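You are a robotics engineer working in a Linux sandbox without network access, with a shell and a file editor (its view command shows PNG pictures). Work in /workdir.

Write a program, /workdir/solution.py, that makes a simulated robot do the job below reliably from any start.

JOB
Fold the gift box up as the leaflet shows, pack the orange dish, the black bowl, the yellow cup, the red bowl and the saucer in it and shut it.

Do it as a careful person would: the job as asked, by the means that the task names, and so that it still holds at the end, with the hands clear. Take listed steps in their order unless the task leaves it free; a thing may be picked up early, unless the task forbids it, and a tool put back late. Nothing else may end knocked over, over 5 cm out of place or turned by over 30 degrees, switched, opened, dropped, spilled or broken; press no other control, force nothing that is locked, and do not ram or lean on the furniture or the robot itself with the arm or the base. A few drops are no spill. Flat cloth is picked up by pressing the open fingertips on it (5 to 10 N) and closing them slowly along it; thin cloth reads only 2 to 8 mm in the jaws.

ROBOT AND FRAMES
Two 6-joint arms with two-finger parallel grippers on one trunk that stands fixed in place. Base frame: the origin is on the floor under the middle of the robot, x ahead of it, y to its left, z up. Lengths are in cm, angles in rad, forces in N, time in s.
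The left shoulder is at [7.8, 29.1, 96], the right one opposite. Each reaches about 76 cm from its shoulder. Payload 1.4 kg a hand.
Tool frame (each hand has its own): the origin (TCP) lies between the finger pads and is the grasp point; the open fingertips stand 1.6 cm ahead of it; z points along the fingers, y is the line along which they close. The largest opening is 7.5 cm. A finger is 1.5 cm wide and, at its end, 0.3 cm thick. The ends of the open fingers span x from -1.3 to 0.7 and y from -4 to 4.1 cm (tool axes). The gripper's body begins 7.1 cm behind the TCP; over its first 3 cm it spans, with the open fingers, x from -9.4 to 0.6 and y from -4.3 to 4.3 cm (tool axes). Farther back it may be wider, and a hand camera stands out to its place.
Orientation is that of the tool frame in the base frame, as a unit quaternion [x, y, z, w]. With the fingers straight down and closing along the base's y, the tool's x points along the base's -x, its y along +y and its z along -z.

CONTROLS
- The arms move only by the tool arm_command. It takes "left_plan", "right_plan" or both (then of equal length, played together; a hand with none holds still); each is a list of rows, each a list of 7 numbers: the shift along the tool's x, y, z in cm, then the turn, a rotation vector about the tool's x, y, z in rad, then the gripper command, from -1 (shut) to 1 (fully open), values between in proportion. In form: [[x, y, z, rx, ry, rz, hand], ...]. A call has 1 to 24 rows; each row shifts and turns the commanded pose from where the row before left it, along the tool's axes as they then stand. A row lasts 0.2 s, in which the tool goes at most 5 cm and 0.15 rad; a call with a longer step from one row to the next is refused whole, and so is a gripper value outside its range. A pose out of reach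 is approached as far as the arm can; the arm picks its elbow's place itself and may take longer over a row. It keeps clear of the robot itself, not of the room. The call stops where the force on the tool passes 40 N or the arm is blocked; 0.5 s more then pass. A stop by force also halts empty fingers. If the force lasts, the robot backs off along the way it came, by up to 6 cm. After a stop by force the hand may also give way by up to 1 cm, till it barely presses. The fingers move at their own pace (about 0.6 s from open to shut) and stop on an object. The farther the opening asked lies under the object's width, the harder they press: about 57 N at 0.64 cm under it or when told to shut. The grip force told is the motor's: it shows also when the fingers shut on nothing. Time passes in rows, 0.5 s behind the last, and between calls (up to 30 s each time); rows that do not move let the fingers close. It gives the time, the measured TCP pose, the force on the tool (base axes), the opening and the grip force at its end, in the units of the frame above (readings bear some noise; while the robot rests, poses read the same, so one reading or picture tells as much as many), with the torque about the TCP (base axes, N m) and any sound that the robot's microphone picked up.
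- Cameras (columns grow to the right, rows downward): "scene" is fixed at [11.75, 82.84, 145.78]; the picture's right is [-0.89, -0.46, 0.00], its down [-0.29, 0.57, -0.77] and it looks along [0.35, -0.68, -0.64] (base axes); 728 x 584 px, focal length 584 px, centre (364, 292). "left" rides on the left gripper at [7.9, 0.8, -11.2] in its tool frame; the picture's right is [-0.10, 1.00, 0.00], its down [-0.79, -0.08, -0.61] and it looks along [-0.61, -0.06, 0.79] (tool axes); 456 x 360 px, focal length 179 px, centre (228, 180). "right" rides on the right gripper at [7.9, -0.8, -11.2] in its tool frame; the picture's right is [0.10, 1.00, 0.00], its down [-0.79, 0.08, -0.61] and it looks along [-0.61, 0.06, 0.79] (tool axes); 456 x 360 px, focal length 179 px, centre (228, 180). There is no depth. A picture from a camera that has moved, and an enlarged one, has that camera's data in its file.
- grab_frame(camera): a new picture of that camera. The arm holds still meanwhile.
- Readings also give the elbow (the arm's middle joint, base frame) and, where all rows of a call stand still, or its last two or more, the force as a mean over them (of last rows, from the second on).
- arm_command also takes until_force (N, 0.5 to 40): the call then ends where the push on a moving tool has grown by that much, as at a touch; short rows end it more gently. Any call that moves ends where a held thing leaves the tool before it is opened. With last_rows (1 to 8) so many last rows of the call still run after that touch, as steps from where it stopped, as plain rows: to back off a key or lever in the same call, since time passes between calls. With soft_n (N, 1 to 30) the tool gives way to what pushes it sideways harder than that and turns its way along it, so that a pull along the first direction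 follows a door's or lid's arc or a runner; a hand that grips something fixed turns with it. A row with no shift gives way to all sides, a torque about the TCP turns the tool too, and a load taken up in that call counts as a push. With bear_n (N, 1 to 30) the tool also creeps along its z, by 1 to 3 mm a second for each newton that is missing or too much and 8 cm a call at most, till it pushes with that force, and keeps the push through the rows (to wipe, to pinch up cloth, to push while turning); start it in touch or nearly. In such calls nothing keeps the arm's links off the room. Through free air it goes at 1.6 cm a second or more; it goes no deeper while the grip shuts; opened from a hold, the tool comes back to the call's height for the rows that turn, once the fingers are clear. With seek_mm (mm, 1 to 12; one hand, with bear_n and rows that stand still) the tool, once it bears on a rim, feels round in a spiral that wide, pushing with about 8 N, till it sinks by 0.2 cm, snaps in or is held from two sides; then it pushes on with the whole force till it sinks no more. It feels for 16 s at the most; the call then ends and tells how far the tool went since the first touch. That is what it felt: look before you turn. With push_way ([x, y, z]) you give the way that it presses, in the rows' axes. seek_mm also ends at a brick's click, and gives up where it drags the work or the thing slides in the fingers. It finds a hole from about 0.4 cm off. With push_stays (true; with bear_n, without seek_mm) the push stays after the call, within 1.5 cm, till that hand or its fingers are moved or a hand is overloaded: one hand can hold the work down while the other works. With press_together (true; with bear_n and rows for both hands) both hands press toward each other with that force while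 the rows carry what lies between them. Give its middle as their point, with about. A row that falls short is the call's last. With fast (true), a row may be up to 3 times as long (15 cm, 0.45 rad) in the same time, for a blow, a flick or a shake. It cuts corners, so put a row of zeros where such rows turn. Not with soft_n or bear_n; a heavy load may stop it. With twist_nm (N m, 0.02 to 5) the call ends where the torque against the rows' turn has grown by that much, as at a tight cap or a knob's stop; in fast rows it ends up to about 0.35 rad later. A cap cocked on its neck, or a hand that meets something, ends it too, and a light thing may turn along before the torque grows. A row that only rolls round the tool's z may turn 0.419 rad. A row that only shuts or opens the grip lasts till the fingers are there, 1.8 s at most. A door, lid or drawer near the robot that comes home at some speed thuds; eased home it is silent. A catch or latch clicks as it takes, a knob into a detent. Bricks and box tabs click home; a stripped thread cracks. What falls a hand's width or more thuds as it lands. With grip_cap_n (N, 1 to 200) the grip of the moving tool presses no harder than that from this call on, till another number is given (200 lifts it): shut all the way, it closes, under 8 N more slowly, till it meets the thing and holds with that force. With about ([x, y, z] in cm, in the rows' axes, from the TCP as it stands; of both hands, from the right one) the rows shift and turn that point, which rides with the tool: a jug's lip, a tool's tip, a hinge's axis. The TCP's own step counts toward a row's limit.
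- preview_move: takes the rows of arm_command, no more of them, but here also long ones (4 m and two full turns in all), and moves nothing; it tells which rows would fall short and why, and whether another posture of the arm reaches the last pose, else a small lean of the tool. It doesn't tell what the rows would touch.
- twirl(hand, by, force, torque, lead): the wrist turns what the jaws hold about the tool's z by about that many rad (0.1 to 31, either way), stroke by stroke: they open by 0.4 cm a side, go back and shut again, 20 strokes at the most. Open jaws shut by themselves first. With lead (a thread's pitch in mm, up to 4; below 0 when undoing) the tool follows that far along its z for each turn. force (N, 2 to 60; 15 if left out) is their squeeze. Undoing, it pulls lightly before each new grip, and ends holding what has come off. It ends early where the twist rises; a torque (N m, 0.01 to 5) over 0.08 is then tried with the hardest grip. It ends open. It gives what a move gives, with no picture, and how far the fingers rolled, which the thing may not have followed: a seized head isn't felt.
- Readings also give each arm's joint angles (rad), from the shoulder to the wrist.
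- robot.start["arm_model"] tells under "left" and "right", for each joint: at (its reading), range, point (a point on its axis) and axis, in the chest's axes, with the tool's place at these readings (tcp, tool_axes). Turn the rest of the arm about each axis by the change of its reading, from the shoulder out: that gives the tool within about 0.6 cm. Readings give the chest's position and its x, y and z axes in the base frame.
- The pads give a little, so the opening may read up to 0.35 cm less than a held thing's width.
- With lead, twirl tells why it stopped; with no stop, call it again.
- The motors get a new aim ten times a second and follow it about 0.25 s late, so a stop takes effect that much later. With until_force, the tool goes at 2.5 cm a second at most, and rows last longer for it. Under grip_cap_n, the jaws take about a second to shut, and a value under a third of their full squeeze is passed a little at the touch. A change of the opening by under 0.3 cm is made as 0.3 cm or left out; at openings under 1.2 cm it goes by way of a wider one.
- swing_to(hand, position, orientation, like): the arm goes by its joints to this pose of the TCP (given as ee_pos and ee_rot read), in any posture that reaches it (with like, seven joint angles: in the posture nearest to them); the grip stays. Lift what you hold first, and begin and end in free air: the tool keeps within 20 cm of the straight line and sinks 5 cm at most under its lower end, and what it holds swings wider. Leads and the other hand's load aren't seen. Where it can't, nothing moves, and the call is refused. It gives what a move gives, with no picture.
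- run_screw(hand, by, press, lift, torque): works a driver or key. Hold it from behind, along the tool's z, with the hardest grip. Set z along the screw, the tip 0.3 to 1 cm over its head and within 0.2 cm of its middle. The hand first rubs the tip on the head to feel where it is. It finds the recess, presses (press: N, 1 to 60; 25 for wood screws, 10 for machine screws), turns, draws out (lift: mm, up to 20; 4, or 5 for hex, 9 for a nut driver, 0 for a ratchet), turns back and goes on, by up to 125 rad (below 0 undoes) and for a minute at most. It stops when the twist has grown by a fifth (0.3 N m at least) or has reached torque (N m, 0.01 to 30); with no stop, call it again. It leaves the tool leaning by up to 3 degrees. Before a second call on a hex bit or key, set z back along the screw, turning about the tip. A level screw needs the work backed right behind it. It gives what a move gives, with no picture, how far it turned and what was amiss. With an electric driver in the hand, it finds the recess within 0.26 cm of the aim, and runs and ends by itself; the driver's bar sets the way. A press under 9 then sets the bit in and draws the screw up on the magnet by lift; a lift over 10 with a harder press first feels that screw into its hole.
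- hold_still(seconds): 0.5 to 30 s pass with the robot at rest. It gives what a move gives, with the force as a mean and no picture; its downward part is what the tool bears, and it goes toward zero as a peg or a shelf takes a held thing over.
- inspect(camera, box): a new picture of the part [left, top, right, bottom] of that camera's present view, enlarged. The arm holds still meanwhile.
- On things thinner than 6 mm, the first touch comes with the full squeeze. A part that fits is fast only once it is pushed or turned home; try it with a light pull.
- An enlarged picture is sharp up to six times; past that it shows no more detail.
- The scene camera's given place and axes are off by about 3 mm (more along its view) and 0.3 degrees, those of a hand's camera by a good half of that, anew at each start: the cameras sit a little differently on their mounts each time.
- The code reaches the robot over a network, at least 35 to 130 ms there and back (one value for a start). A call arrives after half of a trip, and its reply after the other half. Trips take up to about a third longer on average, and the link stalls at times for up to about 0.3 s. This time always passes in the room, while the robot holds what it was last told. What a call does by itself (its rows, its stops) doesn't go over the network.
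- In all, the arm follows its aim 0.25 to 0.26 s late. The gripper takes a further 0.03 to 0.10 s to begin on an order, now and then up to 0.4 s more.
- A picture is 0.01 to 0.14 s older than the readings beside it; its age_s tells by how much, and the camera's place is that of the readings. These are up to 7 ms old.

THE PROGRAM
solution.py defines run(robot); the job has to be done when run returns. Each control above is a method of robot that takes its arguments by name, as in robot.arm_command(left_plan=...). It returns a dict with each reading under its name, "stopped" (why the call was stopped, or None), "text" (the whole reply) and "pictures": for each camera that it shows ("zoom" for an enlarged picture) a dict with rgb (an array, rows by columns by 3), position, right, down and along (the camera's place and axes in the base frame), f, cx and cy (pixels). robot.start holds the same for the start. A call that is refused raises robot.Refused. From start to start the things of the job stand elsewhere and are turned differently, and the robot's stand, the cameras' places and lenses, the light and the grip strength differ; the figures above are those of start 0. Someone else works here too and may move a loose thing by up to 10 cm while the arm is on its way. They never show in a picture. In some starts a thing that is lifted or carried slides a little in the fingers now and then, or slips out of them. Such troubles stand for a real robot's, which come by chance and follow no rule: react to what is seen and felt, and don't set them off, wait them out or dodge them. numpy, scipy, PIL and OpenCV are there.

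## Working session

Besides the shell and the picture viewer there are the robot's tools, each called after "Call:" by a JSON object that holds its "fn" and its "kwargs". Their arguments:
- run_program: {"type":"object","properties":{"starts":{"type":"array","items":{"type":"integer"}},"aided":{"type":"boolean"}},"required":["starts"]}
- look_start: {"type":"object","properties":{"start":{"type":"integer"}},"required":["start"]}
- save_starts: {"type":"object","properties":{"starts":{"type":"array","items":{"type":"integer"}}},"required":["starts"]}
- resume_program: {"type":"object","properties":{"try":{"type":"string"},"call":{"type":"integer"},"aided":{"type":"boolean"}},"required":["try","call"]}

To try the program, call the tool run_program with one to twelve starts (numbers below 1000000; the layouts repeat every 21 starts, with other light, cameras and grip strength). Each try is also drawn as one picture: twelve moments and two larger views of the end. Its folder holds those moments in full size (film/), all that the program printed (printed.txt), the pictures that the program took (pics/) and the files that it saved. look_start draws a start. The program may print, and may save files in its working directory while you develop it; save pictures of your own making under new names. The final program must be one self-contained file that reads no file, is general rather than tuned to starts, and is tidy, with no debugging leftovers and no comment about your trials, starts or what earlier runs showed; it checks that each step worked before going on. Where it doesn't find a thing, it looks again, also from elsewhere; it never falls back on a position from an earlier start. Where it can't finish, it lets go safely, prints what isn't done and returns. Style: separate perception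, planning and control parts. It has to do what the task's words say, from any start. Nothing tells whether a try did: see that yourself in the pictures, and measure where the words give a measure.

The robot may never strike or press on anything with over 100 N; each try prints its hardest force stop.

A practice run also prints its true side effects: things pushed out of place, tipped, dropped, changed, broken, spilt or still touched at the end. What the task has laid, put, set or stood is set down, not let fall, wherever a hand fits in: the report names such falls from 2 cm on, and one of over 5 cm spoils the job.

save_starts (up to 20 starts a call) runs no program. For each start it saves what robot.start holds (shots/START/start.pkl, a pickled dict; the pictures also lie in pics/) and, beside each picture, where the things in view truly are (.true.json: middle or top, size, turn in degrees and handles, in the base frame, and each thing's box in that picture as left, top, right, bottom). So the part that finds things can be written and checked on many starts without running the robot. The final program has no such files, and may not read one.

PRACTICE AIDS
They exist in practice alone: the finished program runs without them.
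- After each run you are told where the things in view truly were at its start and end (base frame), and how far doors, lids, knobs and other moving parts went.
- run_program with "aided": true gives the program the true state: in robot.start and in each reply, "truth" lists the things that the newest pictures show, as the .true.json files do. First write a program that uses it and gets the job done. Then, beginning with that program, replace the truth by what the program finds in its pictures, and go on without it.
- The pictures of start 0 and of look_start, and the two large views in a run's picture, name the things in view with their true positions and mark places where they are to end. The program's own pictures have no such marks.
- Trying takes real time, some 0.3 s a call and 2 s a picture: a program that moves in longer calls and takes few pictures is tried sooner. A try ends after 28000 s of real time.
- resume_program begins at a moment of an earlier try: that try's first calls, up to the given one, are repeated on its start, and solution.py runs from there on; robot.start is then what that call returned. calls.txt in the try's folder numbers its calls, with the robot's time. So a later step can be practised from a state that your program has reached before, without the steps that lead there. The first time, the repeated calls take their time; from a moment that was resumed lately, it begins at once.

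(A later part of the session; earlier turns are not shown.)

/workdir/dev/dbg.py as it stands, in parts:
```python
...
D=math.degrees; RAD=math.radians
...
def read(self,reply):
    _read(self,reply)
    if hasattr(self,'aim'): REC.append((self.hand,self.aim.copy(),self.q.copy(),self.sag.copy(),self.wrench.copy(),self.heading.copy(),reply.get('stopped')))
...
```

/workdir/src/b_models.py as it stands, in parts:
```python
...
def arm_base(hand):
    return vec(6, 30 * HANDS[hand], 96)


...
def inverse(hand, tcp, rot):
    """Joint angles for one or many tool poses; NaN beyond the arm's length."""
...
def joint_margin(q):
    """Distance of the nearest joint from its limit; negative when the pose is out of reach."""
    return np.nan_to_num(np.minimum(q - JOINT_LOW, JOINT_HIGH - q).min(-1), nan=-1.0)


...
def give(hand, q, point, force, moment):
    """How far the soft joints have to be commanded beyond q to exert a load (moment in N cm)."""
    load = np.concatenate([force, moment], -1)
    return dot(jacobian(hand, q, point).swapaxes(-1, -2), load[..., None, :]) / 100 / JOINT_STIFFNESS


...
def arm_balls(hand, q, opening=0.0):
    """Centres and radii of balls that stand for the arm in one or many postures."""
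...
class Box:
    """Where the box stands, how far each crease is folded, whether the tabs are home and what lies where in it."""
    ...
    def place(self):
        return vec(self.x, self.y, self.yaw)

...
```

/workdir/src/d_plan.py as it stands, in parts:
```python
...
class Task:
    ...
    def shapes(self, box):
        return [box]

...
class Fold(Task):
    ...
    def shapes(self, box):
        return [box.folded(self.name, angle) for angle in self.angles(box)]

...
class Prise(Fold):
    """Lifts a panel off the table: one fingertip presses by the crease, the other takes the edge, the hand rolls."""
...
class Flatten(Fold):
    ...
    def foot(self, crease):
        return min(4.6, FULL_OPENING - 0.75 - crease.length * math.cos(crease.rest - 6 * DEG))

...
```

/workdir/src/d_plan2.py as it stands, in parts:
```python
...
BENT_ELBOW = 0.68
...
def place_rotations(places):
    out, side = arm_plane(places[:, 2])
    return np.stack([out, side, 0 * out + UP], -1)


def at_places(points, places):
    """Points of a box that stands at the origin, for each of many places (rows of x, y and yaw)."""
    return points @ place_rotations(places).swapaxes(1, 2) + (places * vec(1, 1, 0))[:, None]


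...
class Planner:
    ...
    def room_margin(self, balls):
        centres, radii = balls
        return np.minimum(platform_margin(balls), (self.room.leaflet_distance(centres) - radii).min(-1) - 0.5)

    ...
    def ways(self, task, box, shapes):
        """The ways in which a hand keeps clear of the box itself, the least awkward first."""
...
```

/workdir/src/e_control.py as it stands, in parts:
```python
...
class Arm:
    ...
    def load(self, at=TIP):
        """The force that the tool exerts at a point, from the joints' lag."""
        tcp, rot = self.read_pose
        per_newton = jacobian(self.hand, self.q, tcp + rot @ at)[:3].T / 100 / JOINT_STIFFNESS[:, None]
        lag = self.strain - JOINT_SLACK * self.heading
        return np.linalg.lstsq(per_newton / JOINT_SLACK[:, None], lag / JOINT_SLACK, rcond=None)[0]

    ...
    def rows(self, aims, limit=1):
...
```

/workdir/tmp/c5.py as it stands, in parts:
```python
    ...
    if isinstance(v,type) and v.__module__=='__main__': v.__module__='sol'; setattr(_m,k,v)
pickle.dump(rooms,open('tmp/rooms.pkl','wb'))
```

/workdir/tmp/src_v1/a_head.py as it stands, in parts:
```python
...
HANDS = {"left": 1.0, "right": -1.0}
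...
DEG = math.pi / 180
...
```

```bash
cd /workdir && cat src/f_job.py dev/dbg.py dev/mk.sh dev/v.sh dev/off.py dev/lib.py
```

```text
# ======================================================================================
# The job
# ======================================================================================

class Job:
    def __init__(self, rig, room):
        self.rig, self.room, self.planner = rig, room, Planner(room)
        self.arms, self.belief = rig.arms, rig.belief

    @property
    def box(self):
        return self.rig.box

    # ---- Moving about and looking ----

    def travel(self, hand, goal):
        """Takes a hand through free air to a goal."""
        arm, other = self.arms[hand], self.arms[OTHER[hand]]
        route = self.planner.route(hand, arm.posture(), inverse(hand, goal.tcp, goal.rot), goal.opening, self.box,
                                   arm_balls(other.hand, other.posture(), other.opening))
        self.rig.move({hand: route}, 22, free=True)

    def rest(self, hand):
        goal = Goal(vec(27, 44 * HANDS[hand], TABLE + 24), axes(-UP, (-1, 0, 0)), TIP, 3.0)
        if np.linalg.norm(self.arms[hand].point() - goal.point) > 5:
            self.travel(hand, goal)

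    def look(self, camera):
        return self.belief.update(self.rig.view(camera))

    def expect_fold(self, name, angle, spread):
        for crease in creases_of(name):
            self.belief.expect(crease, angle / len(creases_of(name)), spread if crease == name else 0.05)

    def get_ready(self, operation, height):
        """Brings the hands into place for an operation; returns the working hand and its crease."""
        way = self.planner.choose(operation, self.box)
        if way is None:
            raise Failed(f"no way to reach the {operation.name}")
        if way.holder:
            self.hold(operation.holding, way.holder)
        else:
            self.rest(OTHER[way.hand])
        self.travel(way.hand, operation.ready(operation.goals(self.box, way.style)[0], height))
        self.look(way.hand)
        return way.hand, way.style

    def hold(self, holding, way):
        goal = holding.goals(self.box, way.style)[0]
        self.hold_style = way.style
        self.rest(OTHER[way.hand])
        self.travel(way.hand, unloaded(goal).but(5 * UP, opening=holding.opening))
        self.look(way.hand)
        goal = holding.goals(self.box, way.style)[0]
        self.rig.settle(way.hand, unloaded(goal).but(holding.hover * UP, opening=holding.opening), 0.4)
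        self.rig.move({way.hand: [unloaded(goal)] * 3 + [goal]}, 5, grip_cap_n=200)

    def lift(self, hand, height, opening=0.0):
        """Takes the load off a hand, opens it and raises it."""
        arm = self.arms[hand]
        goal = unloaded(arm.goal).but(point=arm.point(arm.goal.at))
        path = [goal] + [goal.but(opening=part * opening) for part in (0.5, 0.7, 0.85, 1, 1) if opening]
        self.rig.move({hand: path + [path[-1].but(height * UP)]}, 10, free=True)

    def insist(self, hand, path, speed, against=None, **options):
        """Follows a path under load, while a hand that holds the box takes up half of the sideways push.

        Jaws that close round a turning panel may be taken for a lost grip; the path then goes on.
        """
        arm = self.arms[hand]
        for _ in range(4):
            goals = {hand: path}
            if against:
                goals[OTHER[hand]] = [against.but(force=against.force - goal.force * vec(0.5, 0.5, 0)) for goal in path]
            if self.rig.move(goals, speed, **options):
                return True
            if "left the tool" not in self.rig.stopped:
                return False
            misses = [np.linalg.norm(arm.point(goal.at) - goal.point) for goal in path]
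            path = path[min(int(np.argmin(misses)) + 1, len(path) - 1):]
        return False

    # ---- Folding ----

    def prise(self, name):
        """Lifts a flat panel by the friction of a fingertip on its edge."""
        operation = Prise(name, self.box.fold(name) + 42 * DEG)
        hand, style = self.get_ready(operation, 4)
        arm, crease = self.arms[hand], operation.section(self.box, style)
        landing = operation.landing(crease, 1.0)
        self.rig.settle(hand, unloaded(landing).but(UP))
        self.rig.move({hand: [unloaded(landing), landing]}, 4, dwell=1)
        error = (arm.point(landing.at) - landing.point) * UP
        width, angle = crease.span - 0.15, crease.rest + 3 * DEG
        path = [operation.landing(crease, gap) for gap in (0.7, 0.35, 0.0)]
        path += [operation.rolled(crease, a, width) for a in steps(crease.rest, angle, DEG)]
        done = self.insist(hand, [goal.but(error) for goal in path], 4, grip_cap_n=200)
        for _ in range(3):
            if done and arm.squeeze < 9.5:
                width, angle = width - 0.31, angle + DEG
                done = self.insist(hand, [operation.rolled(crease, angle, width).but(error)], 4, dwell=1)
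        while done and arm.squeeze > 1.5 and angle < operation.peak:
            angles = steps(angle, min(angle + 20 * DEG, operation.peak), DEG)
            done = self.insist(hand, [operation.rolled(crease, a, width).but(error) for a in angles], 4)
            angle = angles[-1]
        if done and arm.squeeze > 1.5:
            self.rig.call("hold_still", seconds=3)
        rest = max(crease.rest, kept_angle(name, angle))
        path = [crease.pinch(a, width, arm.grip, 10).but(error) for a in steps(angle, rest + 5 * DEG, 4 * DEG)]
        path += [path[-1].but(opening=width + gap, force=-6 * UP) for gap in (0.3, 0.6, 1.0, 1.5)]
        self.insist(hand, path + [unloaded(path[-1]).but(4 * UP)], 6)
        self.expect_fold(name, 0.7 * rest, 10 * DEG)
        self.belief.loosen_place(0.4)
        self.look(hand)

    def take_edge(self, operation):
        """Folds a raised panel to the operation's peak and keeps hold of it."""
        hand, style = self.get_ready(operation, 4.5)
        crease = operation.section(self.box, style)
        bite = operation.bite(crease)
        self.rig.settle(hand, crease.fork(crease.rest, bite, 0, 0.7, 0.7), speed=8)
        self.rig.move({hand: [crease.fork(crease.rest, bite, operation.PRESS)]}, 4, dwell=2, grip_cap_n=200)
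        self.insist(hand, [crease.fork(angle, bite, operation.PRESS)
                           for angle in steps(crease.rest, operation.peak, 5 * DEG)], 5)
        return hand, style, bite

    def let_go(self, operation, hand, style, bite, box):
        """Lets a panel spring back slowly, so that it doesn't flick the box away."""
        rest = max(box.fold(operation.name), kept_angle(operation.name, operation.peak))
        crease = operation.section(box.folded(operation.name, rest), style)
        path = [crease.fork(angle, bite, 4) for angle in steps(operation.peak, rest, 6 * DEG)]
        path += [crease.fork(rest, bite, 0, gap / 2, gap) for gap in steps(0, 1.6, 0.25)]
        self.insist(hand, path + [path[-1].but((bite + 3) * UP)], 7)
        self.expect_fold(operation.name, rest, 10 * DEG)
        self.belief.loosen_place(0.8)

    def bend(self, name, peak):
        operation = Bend(name, peak)
        hand, style, bite = self.take_edge(operation)
        self.rig.call("hold_still", seconds=5)
        self.let_go(operation, hand, style, bite, self.box)
        for child, panel in PANELS.items():
            if panel.parent == name and peak > 130 * DEG:
                self.belief.loosen(child, 8 * DEG)
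        self.look(hand)

    def flatten(self, name, peak):
        operation = Flatten(name, peak)
        hand, style = self.get_ready(operation, 5)
        crease = operation.section(self.box, style)
        landing = operation.goal(crease, crease.rest, 0.6)
        self.rig.settle(hand, unloaded(landing).but(UP), 0.2, 8)
        self.rig.move({hand: [unloaded(landing).but(moment=NO_FORCE), landing]}, 4, dwell=1)
        self.trace("landed", hand, name)
        path = operation.stroke(crease, crease.rest)
        for part in (path[:-6], path[-6:-3], path[-3:]):
            self.insist(hand, part, 1.5, grip_cap_n=200, dwell=1)
            self.trace("closed", hand, name)
        self.rig.call("hold_still", seconds=4)
        crease.rest = max(crease.rest, kept_angle(name, peak))
        path = operation.stroke(crease, crease.rest)[::-1] + [operation.goal(crease, crease.rest, 1.0)]
        self.insist(hand, path + [unloaded(path[-1]), unloaded(path[-1]).backed(5).but(UP)], 6)
        self.trace("free", hand, name)
        self.expect_fold(name, crease.rest, 8 * DEG)
        self.belief.loosen_place(0.6)
        self.look(hand)

    def swing(self, name, peak):
        operation = Swing(name, peak)
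        hand, style = self.get_ready(operation, 5)
        crease = operation.section(self.box, style)
        self.rig.settle(hand, operation.astride(crease, 3.2), 0.3, 8)
        taken = crease.rest + operation.AHEAD
        path = [operation.astride(crease, 1.4), crease.grip(taken, operation.OUT, 0.6), crease.grip(taken, operation.OUT)]
        path += [crease.grip(angle, operation.OUT) for angle in steps(taken, peak, 7 * DEG)]
        self.insist(hand, path, 6, grip_cap_n=200)
        self.rig.call("hold_still", seconds=4)
        crease.rest = max(crease.rest, kept_angle(name, peak))
        path = [crease.grip(angle, operation.OUT) for angle in steps(peak, crease.rest, 7 * DEG)]
        path += [crease.grip(crease.rest, operation.OUT, opening) for opening in steps(0.3, 2.7, 0.6)]
        self.insist(hand, path + [path[-1].but(6 * UP)], 8)
        self.expect_fold(name, crease.rest, 10 * DEG)
        self.belief.loosen(PANELS[name].parent, 2 * DEG)
        self.belief.loosen_place(0.2)
        self.look(hand)
        self.lift(OTHER[hand], 6)

    def expect_front(self, front, top, inner, spread):
        for name, angle in (("front wall", front), ("wall top", top), ("inner wall", inner)):
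            self.belief.expect(name, angle * DEG, spread * DEG)
        self.belief.loosen_place(0.4)

    def raise_front(self):
        operation = Raise()
        hand, style = self.get_ready(operation, 4)
        holder, box = self.arms[OTHER[hand]].goal, self.box
        self.rig.settle(hand, unloaded(operation.goals(box, style)[0]), 0.4, 8)
        first, *_, last = operation.angles(box)
        path = [operation.goal(box, style, angle) for angle in (first, *steps(first, last, 4 * DEG))]
        self.insist(hand, path, 6, holder, grip_cap_n=200)
        self.trace("raised", hand)
        self.rig.call("hold_still", seconds=4)
        path = [unloaded(operation.goal(box, style, angle)) for angle in steps(last, 70 * DEG, 6 * DEG)]
        self.insist(hand, path + [path[-1].backed(6)], 8, holder)
        self.expect_front(50, 5, 22, 6)
        self.look(hand)
        self.lift(OTHER[hand], 8)

    def break_top(self):
        operation = Break()
        hand, style = self.get_ready(operation, 8)
        box = self.box
        first = box.fold("inner wall")
        astride = operation.astride(box, style, first, 2.2)
        self.rig.move({hand: [astride.backed(6.5)]}, 8, free=True)
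        self.rig.settle(hand, astride.backed(1.5), 0.15, 8)
        self.trace("astride", hand)
        self.insist(hand, [astride.backed(1.5).but(opening=1.3), astride.but(opening=1.3)], 4, dwell=1, grip_cap_n=200)
        self.trace("deep", hand)
        self.insist(hand, [operation.goal(box, style, first)], 4, dwell=3)
        self.trace("shut", hand)
        for a, b in zip((first, 50 * DEG, 75 * DEG), (50 * DEG, 75 * DEG, operation.peak)):
            self.insist(hand, [operation.goal(box, style, angle) for angle in steps(a, b, 4 * DEG)], 5)
            self.trace("rolled", hand)
        self.rig.call("hold_still", seconds=5)
        rest = first + kept_angle("wall top", operation.peak - first)
        path = [unloaded(operation.goal(box, style, angle)) for angle in steps(operation.peak, rest, 5 * DEG)]
        path += [operation.astride(box, style, rest, opening) for opening in steps(0.6, 2.4, 0.45)]
        self.insist(hand, path + [path[-1].backed(7)], 7)
        self.trace("free", hand)
        self.expect_front(50, 45, 20, 8)
        self.look(hand)

    def tuck(self):
        operation = Tuck()
        hand, style = self.get_ready(operation, 5)
        holder, box = self.arms[OTHER[hand]].goal, self.box
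        self.rig.settle(hand, unloaded(operation.goals(box, style)[0]), 0.4, 8)
        first, *_, last = operation.angles(box)
        cuts = [first, *(vec(150, 180, 205, 235, 255) * DEG), last]
        for a, b in zip(cuts, cuts[1:]):
            path = [operation.goal(box, style, angle) for angle in steps(a, b, 4 * DEG)]
            self.insist(hand, path, 5, holder, grip_cap_n=200)
            self.trace(f"{b / DEG:.0f}", hand)
        self.insist(hand, [path[-1].but(opening=0.0)], 5, holder, dwell=5)
        self.trace("pinch", hand)
        mark(self, "pinched")
        path = [unloaded(path[-1]).but(opening=opening) for opening in steps(0.6, 2.6, 0.4)]
        self.insist(hand, path + [path[-1].but(7 * UP)], 7, holder)
        self.trace("free", hand)
        self.expect_front(90, 90, 90, 3)
        self.look(hand)
        self.lift(OTHER[hand], 8)

    def raise_back(self):
        operation = Lift()
        hand, style = self.get_ready(operation, 6)
        box = self.box
        first = box.fold("back wall")
        astride = operation.goal(box, style, first, 2.4)
        self.rig.move({hand: [astride.backed(4.5)]}, 8, free=True)
        self.rig.settle(hand, astride, 0.3, 8)
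        self.insist(hand, [astride.but(opening=1.0), astride.but(opening=0.0)], 5, dwell=4, grip_cap_n=16)
        self.trace("gripped", hand, "back wall", "lid", "flap")
        self.insist(hand, [operation.goal(box, style, angle) for angle in steps(first, operation.peak, 4 * DEG)], 7)
        self.trace("lifted", hand, "back wall", "lid", "flap")
        self.rig.call("hold_still", seconds=4)
        rest = kept_angle("back wall", operation.peak - 4 * DEG)
        box = box.folded("back wall", rest)
        path = [unloaded(operation.goal(box, style, angle)) for angle in steps(operation.peak, rest, 5 * DEG)]
        path += [operation.goal(box, style, rest, opening) for opening in (0.6, 1.2, 2.4)]
        self.insist(hand, path + [path[-1].backed(6)], 8)
        self.trace("free", hand, "back wall", "lid", "flap")
        self.expect_fold("back wall", rest, 6 * DEG)
        self.belief.loosen("lid", 4 * DEG)
        self.belief.loosen("flap", 6 * DEG)
        self.belief.loosen_place(0.3)
        self.look(hand)
        self.lift(OTHER[hand], 8, operation.holding.opening)

    def shut(self):
        operation = Shut()
        hand, style = self.get_ready(operation, 5)
        box, other, holding = self.box, OTHER[hand], operation.holding
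        names = ("back wall", "lid", "near wing", "far wing", "flap")
        self.rig.settle(hand, unloaded(operation.goals(box, style)[0]), 0.4, 8)
        first = operation.angles(box)[0]
        self.insist(hand, [operation.goal(box, style, angle) for angle in steps(first, operation.UPRIGHT, 3 * DEG)], 8)
        self.trace("upright", hand, *names)
        mark(self, "upright")
        path = [holding.leaning(box, self.hold_style, lean, 0.35) for lean in (0, *steps(0, holding.LEAN, 7 * DEG))]
        leaning = holding.leaning(box, self.hold_style, holding.LEAN)
        self.insist(other, path + [leaning, leaning.but(force=-3 * UP)], 5)
        self.trace("leaning", other, *names)
        cuts = [operation.UPRIGHT, *(vec(135, 150, 158, 165, 172) * DEG)]
        for a, b in zip(cuts, cuts[1:]):
            self.insist(hand, [operation.goal(box, style, angle) for angle in steps(a, b, 3 * DEG)], 6)
            self.trace(f"{b / DEG:.0f}", hand, *names)
        for press in (4, 7, 10):
            self.insist(hand, [operation.goal(box, style, cuts[-1]).but(force=-press * UP)], 5, dwell=1)
            self.trace(f"press {press}", hand, *names)
        mark(self, "guided")
        self.insist(hand, [operation.goal(box, style, cuts[-1]).but(force=-4 * UP)], 5)
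        self.insist(other, [leaning.but(opening=2.5), leaning.but(opening=2.5).backed(2), leaning.but(opening=2.5).backed(7)], 5)
        self.trace("alone", other, *names)
        for press in (4, 8):
            self.insist(hand, [operation.goal(box, style, math.pi).but(force=-press * UP)], 5, dwell=2)
            self.trace(f"press {press}", hand, *names)
        self.rig.call("hold_still", seconds=4)
        self.lift(hand, 10)
        for _ in range(3):
            self.trace("free", hand, *names)
            self.rig.call("hold_still", seconds=15)

    def carry(self, name, target):
        """Slides the box to a place, holding it by a raised side."""
        operation = Bend(name, max(SQUARE, self.box.fold(name)))
        hand, style, bite = self.take_edge(operation)
        start = self.box
        shift = vec(target.x - start.x, target.y - start.y, target.yaw - start.yaw)
        boxes = [start.placed(*(vec(start.x, start.y, start.yaw) + part * shift))
                 for part in steps(0, 1, 1 / (np.linalg.norm(shift * vec(1, 1, 20)) + 1))]
        self.insist(hand, [operation.section(box, style).fork(operation.peak, bite, 5) for box in boxes], 6)
        for key, value in zip(("x", "y", "yaw"), (target.x, target.y, target.yaw)):
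            self.belief.expect(key, value, 0.01)
        self.let_go(operation, hand, style, bite, boxes[-1])
        self.look(hand)

import pickle, traceback, base64, time, json, zlib
np.set_printoptions(precision=2, suppress=True, linewidth=200)
LOG=open('log.txt','w')
def log(*a): print(*a,file=LOG,flush=True)
D=math.degrees; RAD=math.radians
def overlay(box,view):
    z=2 if view.rgb.shape[1]<500 else 1.25
    im=cv2.resize(view.rgb,None,fx=z,fy=z,interpolation=cv2.INTER_CUBIC).copy()
    index,points,across,miss,w=match_rims(box,view,3)
    for p,m,ww in zip(view.project(points)[0],miss,w):
        cv2.circle(im,tuple(((p+.5)*z*4).astype(int).tolist()),5,(0,255,0) if ww>.2 and abs(m)<1.5*(1 if z==2 else 2) else (255,0,0),-1,cv2.LINE_AA,2)
    return im
class Spy:
    def __init__(s,robot,n): s.r=robot; s.n=n; s.start=robot.start; s.Refused=robot.Refused; s.truth={}; s.fresh={}; s.t=0; s.upd(robot.start)
    def upd(s,r):
        if r.get('truth'):
            s.fresh={t['name']:t for t in r['truth']}; s.truth.update(s.fresh)
        s.t=r.get('t',s.t)
    def __getattr__(s,name):
        def f(**k):
            s.n+=1
            r=getattr(s.r,name)(**k); s.upd(r)
            if 'left_wrist_force' in r: s.last=r
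            if r.get('stopped'): log(s.n,'STOP',r['stopped'][:160])
            for l in r['text'].split('\n'):
                if any(w in l for w in('sound','click','hear','short','thud')): log(s.n,'TXT',l.replace('out of reach, approached as far as the arm can','SHORT')[:130]) if name!='preview_move' else 0
            return r
        return f
def tname(n): return 'gift box '+n.replace('near','left').replace('far','right').replace('wing','lid wing').replace('flap','lid flap')
def short(n): return 'Fw' if n=='far wing' else ''.join(w[0] for w in n.split()) if ' ' in n else n
def report(rig,tag='',views=()):
    s=rig.robot; b=rig.box; t=s.fresh.get('gift box')
    a=' '.join(f"{short(n)} {D(b.angles[n]):.0f}"+(f"±{D(rig.belief.spread(n)):.0f}" if rig.belief.spread(n)>.035 else '')+(f"/{s.fresh[tname(n)]['now']:.0f}" if tname(n) in s.fresh else '') for n in NAMES[1:] if abs(b.angles[n])>.04 or abs(s.fresh.get(tname(n),{}).get('now',0))>2)
    log(f"{s.n} t{s.t:.0f} {tag} sh{rig.belief.last_fit.share:.2f}/{rig.belief.last_fit.matched}/{rig.belief.last_fit.surprise:.0f} box {b.x:.1f},{b.y:.1f},{D(b.yaw):.0f}"+(f"/{t['centre'][0]},{t['centre'][1]},{t['yaw']:.0f}"+(f" tilt{t['tilt']}" if t['tilt'] else '') if t else ''),a)
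    for i,v in enumerate(views):
        cv2.imwrite(f'o{s.n:04d}_{i}.jpg',overlay(b,v)[...,::-1],[1,88])
def show(rig,hand,tag='',at=None,goal=None):
    a=rig.arms[hand]; b=rig.box; goal=goal or a.goal; at=goal.at if at is None else at
    log(f"{rig.robot.n} {tag} {hand[0]} at",b.local(a.point(at)).round(1),'goal',b.local(goal.tcp+goal.rot@at).round(1),'drot',np.degrees(b.rot.T@rotvec_of(a.pose()[1]@goal.rot.T)).round(),'F',(b.rot.T@a.load(at)).round(),'o',a.opening,a.squeeze)
def freeze(job):
    r=job.rig.robot; job.rig.robot=None; pic=job.rig.scene_picture; job.rig.scene_picture={**pic,'rgb':np.zeros_like(pic['rgb'])}
    try: return pickle.dumps((r.n,r.truth,job))
    finally: job.rig.robot=r; job.rig.scene_picture=pic
import sys, types
_m=sys.modules.setdefault('sol',types.ModuleType('sol'))
for _k,_v in list(globals().items()):
    if isinstance(_v,type) and _v.__module__==Job.__module__: setattr(_m,_k,_v)
for _k,_v in vars(_m).items():
    if isinstance(_v,type): _v.__module__='sol'
def mark(job,tag=''):
    open(f's{job.rig.robot.n}.pkl','wb').write(zlib.compress(freeze(job))); log('MARK',job.rig.robot.n,tag)
class FakeRoom:
    def __init__(s,edge): s.edge=edge
    def table_margin(s,p): return p[...,0]-s.edge
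    def obstacles(s): return np.array([[s.edge+42,y,z] for y in range(-20,21,2) for z in range(74,100,2)],float)
FakeRoom.__module__='sol'; _m.FakeRoom=FakeRoom
def tfold(rig,n): return RAD(rig.robot.truth[tname(n)]['now'])
CHEAT=False
_update=Belief.update
def update(self,view,*a,**k):
    rig=JOB.rig; before=(self.mean.copy(),self.cov.copy()); ok=_update(self,view,*a,**k)
    pickle.dump((before,{k:v for k,v in vars(view).items() if k!='log'},rig.robot.fresh,self.mean),open(f'v{rig.robot.n:04d}.pkl','wb'))
    report(rig,'look' if ok else 'NOFIT',[view])
    if CHEAT:
        b=self.box; t=rig.robot.fresh.get('gift box'); bad=[n for n in NAMES[1:] if tname(n) in rig.robot.fresh and abs(wrap(tfold(rig,n)-b.angles[n]))>.07 and n!='wall top']
        if bad or not ok or (t and math.hypot(t['centre'][0]-b.x,t['centre'][1]-b.y)>1.0):
            self.mean,self.cov=before; from_truth(rig)
            for n in NAMES[1:]:
                if tname(n) in rig.robot.fresh: self.expect(n,tfold(rig,n),.01)
            ok=_update(self,view); log('   CHEAT',bad,ok)
    return ok
Belief.update=update
_choose=Planner.choose
def choose(self,op,box):
    t=time.time(); w=_choose(self,op,box)
    log(' choose',type(op).__name__,op.name,w and (w.hand,[x if isinstance(x,str) else round(float(x),2) for x in w.style if np.ndim(x)==0],w.holder and (np.round(w.holder.style[0],1),np.degrees(w.holder.style[1]).round(),round(D(w.holder.style[2])))),f'{time.time()-t:.1f}s'); return w
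Planner.choose=choose
_move=Rig.move
VERB=True
def move(self,goals,speed=10.0,free=False,**k):
    r=_move(self,goals,speed,free,**k)
    if VERB and not free:
        for h in goals: show(self,h,'',goals[h][-1].at,goals[h][-1])
    return r
Rig.move=move
def run(robot):
    global JOB
    try:
        if STATE:
            n,truth,JOB=pickle.loads(zlib.decompress(base64.b64decode(STATE))); JOB.rig.robot=Spy(robot,n); JOB.rig.robot.truth=truth
        else: JOB=start(Rig(Spy(robot,0)))
        main(JOB)
    except Exception: log(traceback.format_exc()[-700:])
    pickle.dump(REC,open('rec.pkl','wb'))
def from_truth(rig):
    t=rig.robot.truth['gift box']
    for n,v,s in(('x',t['centre'][0],.3),('y',t['centre'][1],.3),('yaw',RAD(t['yaw']),.015)): rig.belief.expect(n,v,s)

def trace(job,tag,hand,*names): peek(job,tag,hand,*([names] if names else []),cams=('scene',hand))
Job.trace=trace

def first_looks(job):
    for k,v,s in(('x',43,9),('y',-5,10),('yaw',0,.35)): job.belief.expect(k,v,s)
    for c in('scene','left','right'): _update(job.belief,job.rig.view(c,job.rig.robot.start['pictures'][c]))
    report(job.rig,'first')

REC=[]
_read=Arm.read
def read(self,reply):
    _read(self,reply)
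    if hasattr(self,'aim'): REC.append((self.hand,self.aim.copy(),self.q.copy(),self.sag.copy(),self.wrench.copy(),self.heading.copy(),reply.get('stopped')))
Arm.read=read

def peek(job,tag,hand,names=('front wall','wall top','inner wall','near front ear','far front ear','near side','far side'),cams=('scene','left','right')):
    f={}
    for c in cams: job.rig.call('grab_frame',camera=c); f.update(job.rig.robot.fresh)
    a=job.arms[hand]; b=job.box; t=f.get('gift box',{})
    log(f"  {job.rig.robot.n} t{job.rig.robot.t:.0f} {tag}",' '.join(f"{short(n)} {f[tname(n)]['now']:.0f}" for n in names if tname(n) in f),t.get('centre'),t.get('yaw'),t.get('tilt'),f"S{a.squeeze:.0f} o{a.opening:.2f}",b.local(a.point(a.goal.at)).round(1),b.local(a.goal.point).round(1),(b.rot.T@a.load(a.goal.at)).round())
#!/bin/bash
# usage: mk.sh body.py [run call]
cd /workdir
cat src/[a-y]_*.py dev/dbg.py > solution.py
if [ -n "$2" ]; then echo "STATE='$(base64 -w0 runs/$(printf %03d $2)_*$4/s$3.pkl)'" >> solution.py; else echo "STATE=None" >> solution.py; fi
cat $1 >> solution.py
python3 -m py_compile solution.py
#!/bin/bash
# usage: v.sh [cols] [from to | list]   (R=run number)
cd /workdir; if [ -n "$R" ]; then d=$(ls -d runs/$(printf %03d $R)_*); else d=$(ls -d runs/* | sort -V | tail -1); fi
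sed -E "${Q:+s/ (fw|wt|iw|ns|nfe|nbe|fs|ffe|fbe) (8[3-9]|9[0-3])(±[0-9]+)?(\/[0-9]+)?//g}" $d/log.txt | cut -c1-230 | tail -${N:-70}
python3 - $d ${1:-3} $2 <<'P'
import sys; sys.path.insert(0,'/workdir/dev')
from util import *
f=sorted(glob.glob(sys.argv[1]+'/o*.jpg')); num=lambda x:int(os.path.basename(x)[1:5])
if len(sys.argv)>3:
    a=sys.argv[3]
    f=[x for x in f if (int(a.split('-')[0])<=num(x)<=int(a.split('-')[1]) if '-' in a else num(x) in map(int,a.split(',')))]
ims=[]
for x in f[-24:]:
    im=np.array(Image.open(x).convert('RGB')); cv2.putText(im,os.path.basename(x)[1:-4],(5,40),0,1.3,(255,255,0),3); ims.append(im)
cols=int(sys.argv[2])
if ims: sheet(ims,cols,'/workdir/tmp/a.png',min(1.0,1500/cols/max(i.shape[1] for i in ims)))
P
exec(open('/workdir/dev/lib.py').read())
RAD=math.radians
def st(b,**k):
    for n,v in k.items():
        for name in NAMES:
            if (''.join(w[0] for w in name.split()) if ' ' in name else name)==n: b=b.folded(name,RAD(v))
    return b
def sty(w): return w and (w.hand,[x if isinstance(x,str) else round(float(x),2) for x in w.style if np.ndim(x)==0],w.holder and (np.round(w.holder.style[0],1),np.degrees(w.holder.style[1]).round(),round(D(w.holder.style[2]))))
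def fmap(pl,op,b,places):
    best={h:np.full(len(places.rows),-9.) for h in HANDS}
    for w in pl.ways(op,b):
        m=pl.way_margin(w,places); ok=np.flatnonzero(m>np.maximum(0,best[w.hand]))
        if len(ok):
            sub=Places(places.rows[ok])
            for g in w.goals:
                for q in sub.postures(w.hand,g): m[ok]=np.minimum(m[ok],platform_margin(arm_balls(w.hand,q,g.opening)))
        best[w.hand]=np.maximum(best[w.hand],m)
    return best
XS=np.arange(32,55,3); YS=np.arange(12,-25,-4); YAWS=(-30,-15,0,15,30)
def showmaps(pl,ops):
    places=Places([(x,y,RAD(a)) for x in XS for a in YAWS for y in YS])
    maps=[]
    for op,b in ops:
        m=fmap(pl,op,b,places); maps.append((f'{type(op).__name__} {op.name} {D(op.peak):.0f}',m))
    return maps
def pr(tag,l,r=None):
    print(tag)
    ch=np.where(l>.3,np.where(r>.3,'B','L'),np.where(r>.3,'R',np.where(np.maximum(l,r)>0,'+','.'))) if r is not None else l
    for x,row in zip(XS,ch.reshape(len(XS),len(YAWS),-1)): print(x,' '.join(''.join(c) for c in row))
import types,zlib
_m=sys.modules.setdefault('sol',types.ModuleType('sol'))
for _k,_v in list(globals().items()):
    if isinstance(_v,type): setattr(_m,_k,_v)
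def state(run,n): return pickle.loads(zlib.decompress(open(glob.glob(f'/workdir/runs/{run:03d}_*/s{n}.pkl')[0],'rb').read()))[2]
DN=['orange dish','black bowl','yellow cup','red bowl','saucer']
def firsts():
    out=pickle.load(open('/workdir/tmp/first.pkl','rb'))
    for views,b,oks in out.values():
        for v in views: v.log=np.log(cv2.GaussianBlur(v.rgb.astype(np.float32), (0, 0), 0.7) + 6)
    return out
import glob,json,pickle,sys,time
for f in sorted(glob.glob('/workdir/src/[a-y]_*.py')): exec(compile(open(f).read(),f,'exec'))
from PIL import Image
sys.path.insert(0,'/workdir/dev')
from util import sheet,last,run as rundir,load
np.set_printoptions(precision=2, suppress=True, linewidth=200)
D=math.degrees
def overlay(box,view,z=1.5):
    im=cv2.resize(view.rgb,None,fx=z,fy=z,interpolation=cv2.INTER_CUBIC).copy()
    h=cv2.resize(view.hidden,None,fx=z,fy=z,interpolation=cv2.INTER_NEAREST)
    im[h>0]=im[h>0]*0.6+vec(0,0,70)
    index,points,across,miss,w=match_rims(box,view,3)
    for p,m,ww in zip(view.project(points)[0],miss,w):
        cv2.circle(im,tuple(((p+.5)*z*4).astype(int).tolist()),5,(0,255,0) if ww>.2 and abs(m)<1.5 else (255,0,0),-1,cv2.LINE_AA,2)
    return im
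class R0:
    def __init__(s,n):
        s.start=pickle.load(open(f'/workdir/shots/{n}/start.pkl','rb'))
        s.truth={t['name']:t for c in('left','right','scene') for t in (lambda j:j if isinstance(j,list) else j['things'])(json.load(open(f'/workdir/shots/{n}/pics/000_{c}.true.json')))}
```

```bash
cd /workdir && cat > tmp/p2.py <<'E'
exec(open('dev/off.py').read())
rooms=pickle.load(open('tmp/rooms.pkl','rb'))
for n in range(21):
    room,box=rooms[n]
    print(n,box.place[:2].round(),round(D(box.yaw)),'leaf',room.leaflet.foot[:2].round() if room.leaflet else None,' '.join(f"{k[:3]}({v[0]:.0f},{v[1]:.0f}|{min(np.linalg.norm((v-arm_base(h))[:2]) for h in HANDS):.0f})" for k,v in room.dishes.items()))
for n in (3,6,0,11):
    room,box=rooms[n]; box=Box(*box.place); pl=Planner(room)
    for side in pl.sides:
        task=Prise(side,42*DEG); rows=[]
        for way in pl.ways(task,box,task.shapes(box)):
            P=box.place[None]; rots=place_rotations(P)
            q=inverse(way.hand,at_places(way.tcps,P),rots[:,None]@way.rots)
            lag=give(way.hand,q,at_places(way.points,P),way.forces@rots.swapaxes(1,2),way.moments@rots.swapaxes(1,2))
            ly,co=(arm_balls(way.hand,p,way.opening) for p in (q,q+lag))
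            m=[10*joint_margin(q).min()-1,np.nan_to_num(10*(q[...,2]-BENT_ELBOW),nan=-9).min(),(10*joint_margin(q+lag)).min(),(20*(0.28-np.linalg.norm(lag[...,3:],axis=-1))).min(),pl.room_margin(ly).min()]
            rows.append((np.nan_to_num(m,nan=-9).min(),way.hand,np.round(way.style,2),np.round(m,1)))
        rows.sort(key=lambda r:-r[0]); print(n,side,*rows[:2],sep='\n  ')
E
OMP_NUM_THREADS=1 python3 tmp/p2.py
```

```text
0 [51.  5.] 8 leaf [76.  5.] bla(37,-19|33) yel(68,-26|62) red(47,54|48) sau(54,43|50) ora(56,-29|51)
1 [47.  8.] -1 leaf [65.  2.] ora(36,-25|30) bla(45,-35|40) yel(57,-22|52) red(43,53|44) sau(29,41|26)
2 [40. -3.] -11 leaf [64. -8.] ora(47,-36|41) bla(64,-37|58) yel(27,-26|22) red(28,30|23) sau(36,41|32)
3 [51. -5.] 5 leaf [66.  5.] ora(53,-41|48) yel(31,-14|30) red(33,16|30) sau(62,34|56) bla(50,-32|44)
4 [45. -3.] -14 leaf [65. -0.] ora(52,-35|47) bla(61,-31|55) yel(40,-29|34) red(44,40|39) sau(35,34|29)
5 [29. -4.] 22 leaf [52. 10.] ora(48,-44|45) bla(39,-26|33) yel(59,-30|53) red(28,33|22) sau(48,40|43)
6 [ 50. -12.] 6 leaf [ 71. -16.] ora(48,-51|47) bla(57,-45|53) yel(36,-36|31) red(28,8|31) sau(48,30|42)
7 [ 48. -10.] -12 leaf [70.  5.] ora(39,-43|35) bla(56,-36|50) yel(67,-34|61) red(43,28|37) sau(58,35|52)
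8 [48.  4.] 33 leaf [70. 10.] ora(68,-32|62) bla(46,-24|40) yel(35,-19|31) red(52,51|51) sau(55,31|49)
9 [44. -7.] 13 leaf [64. -2.] ora(54,-37|48) bla(34,-37|29) red(39,33|34) sau(40,49|39) yel(57,-30|51)
10 [ 40. -16.] 5 leaf [ 62. -14.] ora(42,-42|38) bla(30,-40|26) yel(55,-53|54) red(59,14|56) sau(49,35|43)
11 [52. -9.] 19 leaf [69. -3.] bla(72,-36|67) yel(60,-35|55) red(58,27|52) sau(75,31|69) ora(48,-35|43)
12 [29. -5.] -2 leaf [54.  2.] ora(53,-29|47) bla(50,-43|46) yel(29,-35|24) red(24,41|22) sau(43,30|37)
13 [47. -9.] 11 leaf [66.  0.] ora(41,-38|36) bla(31,-30|25) red(31,31|25) sau(65,42|61) yel(72,-30|66)
14 [ 48. -16.] -15 leaf [ 66. -19.] ora(37,-43|34) bla(44,-52|44) yel(45,-41|41) red(59,32|53) sau(37,18|33)
15 [49. -5.] 8 leaf [71. -0.] ora(46,-30|40) bla(72,-35|67) yel(45,-39|40) red(55,40|50) sau(42,37|37)
16 [ 42. -15.] -4 leaf [ 66. -11.] ora(28,-40|25) bla(37,-46|35) yel(53,-39|48) sau(53,28|47) red(24,7|29)
17 [50. -9.] -17 leaf [ 70. -16.] ora(50,-37|45) bla(33,-26|27) yel(36,-46|33) red(46,42|41) sau(48,28|42)
18 [52.  3.] 25 leaf [70.  4.] ora(37,-24|31) bla(48,-36|42) yel(69,-21|64) red(44,45|41) sau(52,41|48)
19 [45. -2.] -13 leaf [68.  2.] ora(46,-42|41) bla(34,-38|29) yel(58,-26|52) red(54,44|50) sau(69,36|63)
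20 [ 47. -17.] -2 leaf [68.  0.] ora(75,-36|70) bla(34,-36|29) yel(52,-47|49) red(36,29|30) sau(49,28|43)
3
  near side
  (np.float64(-2.2253584297925), 'right', array([-5.82,  1.  , -0.35]), array([-2.2,  1.1,  0. ,  1.6,  8.6]))
  (np.float64(-2.2573719615575074), 'right', array([ 0.  ,  1.  , -0.35]), array([-2.3,  0.2, -0.2,  1.5,  8.5]))
3
  far side
  (np.float64(-11.0), 'left', array([0., 1., 0.]), array([-11.,  -9., -10.,  nan,  nan]))
  (np.float64(-11.0), 'right', array([0., 1., 0.]), array([-11.,  -9., -10.,  nan,  nan]))
6
  near side
  (np.float64(-0.7996022336474864), 'right', array([ 5.82,  1.  , -0.35]), array([-0.8,  3.2,  1.3,  1.5, 14.7]))
  (np.float64(-1.0144741815229121), 'right', array([ 0.  ,  1.  , -0.35]), array([-1. ,  3.6,  1.3,  1.6, 14.7]))
6
  far side
  (np.float64(-11.0), 'left', array([0., 1., 0.]), array([-11.,  -9., -10.,  nan,  nan]))
  (np.float64(-11.0), 'right', array([0., 1., 0.]), array([-11.,  -9., -10.,  nan,  nan]))
0
  near side
  (np.float64(0.9598085900205531), 'left', array([5.82, 1.  , 0.52]), array([ 1. ,  3.3,  3. ,  2.8, 15.2]))
  (np.float64(0.5720230805515367), 'left', array([0.  , 1.  , 0.52]), array([ 0.6,  0.8,  2.4,  2.8, 15.4]))
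0
  far side
  (np.float64(-11.0), 'left', array([0., 1., 0.]), array([-11.,  -9., -10.,  nan,  nan]))
  (np.float64(-11.0), 'right', array([0., 1., 0.]), array([-11.,  -9., -10.,  nan,  nan]))
11
  near side
  (np.float64(1.7096732139375326), 'left', array([5.82, 1.  , 0.52]), array([ 3.6,  1.7,  5. ,  2.4, 13.7]))
  (np.float64(-7.088976983465111), 'left', array([ 5.82, -1.  ,  0.35]), array([-7.1,  5.1, -6. ,  0.8, 12.3]))
11
  far side
  (np.float64(-11.0), 'left', array([0., 1., 0.]), array([-11.,  -9., -10.,  nan,  nan]))
  (np.float64(-11.0), 'right', array([0., 1., 0.]), array([-11.,  -9., -10.,  nan,  nan]))
```

```bash
cd /workdir && sed -n '/^class View/,/^def /p' src/c_see.py | head -90; sed -n '/^class Belief/,$p' src/c_see.py
```

```text
class View:
    """A picture with its camera, whose pose is corrected by a small twist about a pivot."""

    def __init__(self, picture, pivot, twist_per_state):
        self.rgb = np.asarray(picture["rgb"])
        self.log = np.log(cv2.GaussianBlur(self.rgb.astype(np.float32), (0, 0), 0.7) + 6)
        self.given_at = np.array(picture["position"], float)
        self.given_rot = axes(picture["along"], picture["right"])
        self.f = float(picture["f"])
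        self.centre = vec(picture["cx"], picture["cy"]) - 0.5
        self.pivot = pivot
        self.twist_per_state = twist_per_state
        self.hidden = np.zeros(self.rgb.shape[:2], np.uint8)
        self.card = CARD_CHROMA

    def correct(self, state):
        twist = self.twist_per_state @ state
        spin = turn(twist[3:])
        self.rot = spin @ self.given_rot
        self.moved_pivot = self.pivot + twist[:3]
        self.at = self.moved_pivot + spin @ (self.given_at - self.pivot)

    def project(self, points):
        """Pixels and depths of points."""
        local = (np.asarray(points, float) - self.at) @ self.rot
        depth = local[..., 2]
        return self.centre + self.f * local[..., :2] / np.maximum(depth, 0.5)[..., None], depth

    def on_level(self, pixels, height):
        """Where the rays of pixels meet a level plane."""
        flat = (np.asarray(pixels, float) - self.centre) / self.f
        rays = np.concatenate([flat, np.ones_like(flat[..., :1])], -1) @ self.rot.T
        return self.at + rays * ((height - self.at[2]) / np.minimum(rays[..., 2:], -1e-3))

    def hide(self, hull, grow):
        """Marks what a convex body covers."""
        pixels, depth = self.project(hull)
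        if depth.min() > 1.0:
            outline = cv2.convexHull(np.clip(pixels, -5000, 5000).astype(np.int32))
            cv2.fillConvexPoly(self.hidden, outline, 1)
            cv2.polylines(self.hidden, [outline], True, 1, max(1, int(2 * grow * self.f / depth.mean())))

    def shows(self, points, border=3):
        pixels, depth = self.project(points)
        height, width = self.hidden.shape
        column, row = np.round(pixels).astype(int).T
        within = ((depth > 3) & (column >= border) & (column < width - border)
                  & (row >= border) & (row < height - border))
        return within & (self.hidden[row.clip(0, height - 1), column.clip(0, width - 1)] == 0)

    def sample(self, image, pixels):
        pixels = pixels.astype(np.float32)
        return cv2.remap(image, pixels[..., 0], pixels[..., 1], cv2.INTER_LINEAR,
                         borderMode=cv2.BORDER_REPLICATE)


def chroma(log):
class Belief:
    """Joint estimate, with covariance, of the box and of the errors of arms and scene camera.

    An arm's part holds joint offsets (6), a shift (3), sag under its own weight (3), give under
    load (6) and a local remainder (6) that fades as the arm moves on.
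    """

    ARM = {"left": slice(0, 24), "right": slice(24, 48)}
    SCENE = slice(48, 54)
    INDEX = {name: 54 + i for i, name in enumerate(["x", "y", "yaw"] + NAMES[1:])}
    LOCAL_SPREAD = np.repeat([0.13, 0.004], 3)

    def __init__(self):
        arm = np.concatenate([[0.01] * 3, [0.05] * 3, [1.0] * 3, [0.02] * 3, [0.06] * 6, self.LOCAL_SPREAD])
        spread = np.concatenate([arm, arm, [0.35] * 3, [0.005] * 3, [9, 10, 0.35], [0.003] * 14])
        self.mean = np.zeros(len(spread))
        self.mean[self.INDEX["x"]] = 43.0       # the box is first looked for in front of the robot
        self.cov = np.diag(spread ** 2)
        self.locked, self.contents = False, {}
        for part in self.ARM.values():
            self.mean[part][12:18] = 0.1
            self.tie_shift_to_offsets(part)

    def tie_shift_to_offsets(self, part):
        """The readings place a downward tool to about a centimetre, whatever its turn's error."""
        hand = "left" if part.start == 0 else "right"
        q = inverse(hand, vec(40, 15 * HANDS[hand], TABLE + 8), np.diag([-1.0, 1, -1]))
        rows = self.arm_twist(hand, q, np.zeros(6))[:3]
        gain = self.cov @ rows.T @ np.linalg.inv(rows @ self.cov @ rows.T + 0.7 ** 2 * np.eye(3))
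        self.cov = self.cov - gain @ rows @ self.cov

    def arm_twist(self, hand, q, strain):
        """The matrix that gives, from the state, the twist of the true tool from the read one."""
        tcp, rot, (shoulder, elbow, pitch, wrist) = arm_chain(hand, q)
        jac = jacobian(hand, q, tcp)
        out = rz(-HANDS[hand] * q[0])[:, 0]
        levers = vec((pitch + 0.5 * elbow - 1.5 * shoulder) @ out / 50 - 1, (pitch - elbow) @ out / 25 - 1,
                     (wrist + 3 * rot[:, 2] - pitch) @ out / 10)
        matrix = np.zeros((6, len(self.mean)))
        matrix[:, self.ARM[hand]] = np.hstack([jac, np.eye(6, 3), jac[:, 1:4] * levers, -jac * strain, np.eye(6)])
        return matrix

    def arm_moved(self, hand, joint_change):
        local = np.arange(self.ARM[hand].stop - 6, self.ARM[hand].stop)
        keep = math.exp(-np.linalg.norm(joint_change * vec(2, 2, 2, 1, 1, 0.5)) / 1.0)
        self.mean[local] *= keep
        self.cov[local] *= keep
        self.cov[:, local] *= keep
        self.cov[local, local] += (1 - keep ** 2) * self.LOCAL_SPREAD ** 2

    @property
    def box(self):
        value = {name: float(self.mean[i]) for name, i in self.INDEX.items()}
        return Box(value.pop("x"), value.pop("y"), value.pop("yaw"), value, self.locked, self.contents)

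    def spread(self, name):
        return math.sqrt(self.cov[self.INDEX[name], self.INDEX[name]])

    def unsure(self):
        return [name for name in NAMES[1:] if self.spread(name) > 0.06]

    def expect(self, name, value, spread):
        """Starts a quantity anew from a guess."""
        i = self.INDEX[name]
        self.mean[i], self.cov[i], self.cov[:, i] = value, 0, 0
        self.cov[i, i] = spread ** 2

    def loosen(self, name, spread):
        self.cov[self.INDEX[name], self.INDEX[name]] += spread ** 2

    def loosen_place(self, shift):
        for name, spread in (("x", shift), ("y", shift), ("yaw", shift / 12)):
            self.loosen(name, spread)

    def search(self, view, seed=0):
        """Moves the estimate to where the card's silhouette fits the picture, however far that is."""
        view.correct(self.mean)
        box, generator = self.box, np.random.default_rng(seed)
        points, signs = silhouette_points(box, view)
        likeness = np.tanh(2 * np.log(rough_card_likeness(view.log) / 0.25 + 1e-3)) * (view.hidden == 0)
        rows = np.vstack([view.twist_per_state, np.eye(len(self.mean))[[self.INDEX[k] for k in ("x", "y", "yaw")]]])
        prior = rows @ self.cov @ rows.T + 1e-10 * np.eye(9)
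        root, mean, cov = np.linalg.cholesky(prior), np.zeros(9), 2.5 * np.eye(9)
        for count in (1200, 500, 400, 300, 300, 300, 300):
            draws = generator.multivariate_normal(mean, cov, count)
            scores = silhouette_scores(box, view, points, signs, likeness.astype(np.float32), draws @ root.T)
            best = draws[np.argsort(dot(draws, draws) - scores)[:35]]
            mean, cov = best.mean(0), 1.2 * np.cov(best.T) + 0.1 * cov
        self.mean = self.mean + self.cov @ rows.T @ np.linalg.solve(prior, root @ mean)

    def rim_rows(self, box, view, span, wanted):
        """Linearised equations from a view, and the counts of matched and of visible rim points."""
        reach = int(np.clip(span * view.f / np.linalg.norm(view.at - box.point(UP)), 2, 40))
        index, points, across, miss, weight = match_rims(box, view, reach, wanted)
        pixels, depth = view.project(points)
        lateral = dot(across, pixels - view.centre)
        grad = np.column_stack([view.f * across, -lateral]) / depth[:, None] @ view.rot.T
        rows = np.hstack([-grad, np.cross(grad, points - view.moved_pivot)]) @ view.twist_per_state
        rows[:, self.INDEX["x"]], rows[:, self.INDEX["y"]] = grad[:, 0], grad[:, 1]
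        rows[:, self.INDEX["yaw"]] = np.cross(points - box.point(UP), grad)[:, 2]
        frames = box.frames()
        for name in NAMES[1:]:
            rot, shift = frames[name]
            moment = np.cross(points - rot @ PANELS[name].hinge - shift, grad) @ (rot @ PANELS[name].axis)
            rows[:, self.INDEX[name]] = moment * CARRIED[name][RIM_PANEL[index]]
        noise = np.hypot(0.5, 0.06 * view.f / depth)
        cut = RIM_CREASE[index] == 0
        matched = cut & (weight > 0.3) & (np.abs(miss) < 2.5 * noise)
        return rows / noise[:, None], miss / noise, weight, np.maximum(1, 0.3 * reach / noise), matched.sum(), cut.sum()

    def fit(self, view, prior, span, wanted=None):
        """Draws the model onto the edges that lie within span cm of it."""
        precision = np.linalg.inv(self.cov)
        spans = [span]
        while spans[-1] > 0.26:
            spans.append(max(0.25, spans[-1] * 0.75))
        for span in [spans[0]] + spans + [0.25]:
            view.correct(self.mean)
            rows, miss, weight, width, matched, visible = self.rim_rows(self.box, view, span, wanted)
            step = np.zeros(len(prior))
            for _ in range(3):
                trust = 0.25 * weight * np.minimum(width, 3) / (width ** 2 + (miss - rows @ step) ** 2)
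                normal = (rows.T * trust) @ rows + precision
                step = np.linalg.solve(normal, (rows.T * trust) @ miss + precision @ (prior - self.mean))
            self.mean = self.mean + step
        view.correct(self.mean)
        cov = np.linalg.inv(normal)
        return Fit(self.mean, (cov + cov.T) / 2, matched, visible, (self.mean - prior) @ precision @ (self.mean - prior))

    def scan(self, view, name, known):
        """Tries the angles of one crease and takes the best supported."""
        i, box = self.INDEX[name], self.box
        step = 0.22 / max(4.0, PANELS[name].length * (3 if name in ("back wall", "front wall") else 1))
        angles = np.arange(-0.25, 2.2, step)
        scores = [rim_support(box.copy(**{name: a}), view, CARRIED[name] & known)
                  - 2 * math.log1p(((a - self.mean[i]) / self.spread(name)) ** 2 / 4) for a in angles]
        self.mean[i] = angles[int(np.argmax(scores))]

    def attempt(self, view, prior, span):
        """Fits the panels whose angles are known, then finds the others one by one."""
        unsure = self.unsure()

        def known():
            return ~np.any([CARRIED[name] for name in unsure] + [np.zeros(len(NAMES), bool)], 0)

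        view.correct(self.mean)
        learn_card_colour(self.box, view)
        fit = self.fit(view, prior, span, known())
        if not unsure:
            return fit
        while unsure:
            self.scan(view, unsure.pop(0), known())
        return self.fit(view, prior, 0.5)

    def update(self, view, least_share=0.7):
        """Takes in a picture.  Where it doesn't show the box as believed, nothing changes."""
        prior, fits = self.mean.copy(), []
        for seed in range(4):
            self.mean = prior.copy()
            if seed:
                self.search(view, seed)
            fits.append(self.attempt(view, prior, (0.8, 0.8, 1.3, 0.5)[seed]))
            if fits[-1].share > 0.88 and fits[-1].surprise < 25 and (seed or fits[-1].matched > 120):
                break
        best = self.last_fit = max(fits, key=lambda fit: fit.merit)
        good = best.matched >= 30 and best.share >= least_share and best.surprise < 80
        self.mean, self.cov = (best.mean, best.cov) if good else (prior, self.cov)
        view.correct(self.mean)
        return good

    def expect_angles(self, box, spreads):
        """Starts some creases anew from those of a box."""
        for name, spread in spreads.items():
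            self.expect(name, box.angles[name], spread)

    def recognise(self, view, guesses):
        """Takes in a picture under the best of several guesses, each a box with the spreads of some creases."""
        before, results = (self.mean, self.cov), []
        for guess in guesses:
            self.mean, self.cov = before[0].copy(), before[1].copy()
            self.expect_angles(*guess)
            if self.update(view):
                results.append(self.last_fit)
        if results:
            self.last_fit = max(results, key=lambda fit: fit.merit)
        self.mean, self.cov = (self.last_fit.mean, self.last_fit.cov) if results else before
        view.correct(self.mean)
        return bool(results)

    def find_again(self, view):
        """Takes in a picture that shows the box clearly, though some way from where it was believed to be."""
        before = self.mean.copy(), self.cov.copy()
        self.loosen_place(5.0)
        if self.update(view, 0.8) and self.last_fit.matched >= 70:
            return True
        self.mean, self.cov = before
        view.correct(self.mean)
        return False
```

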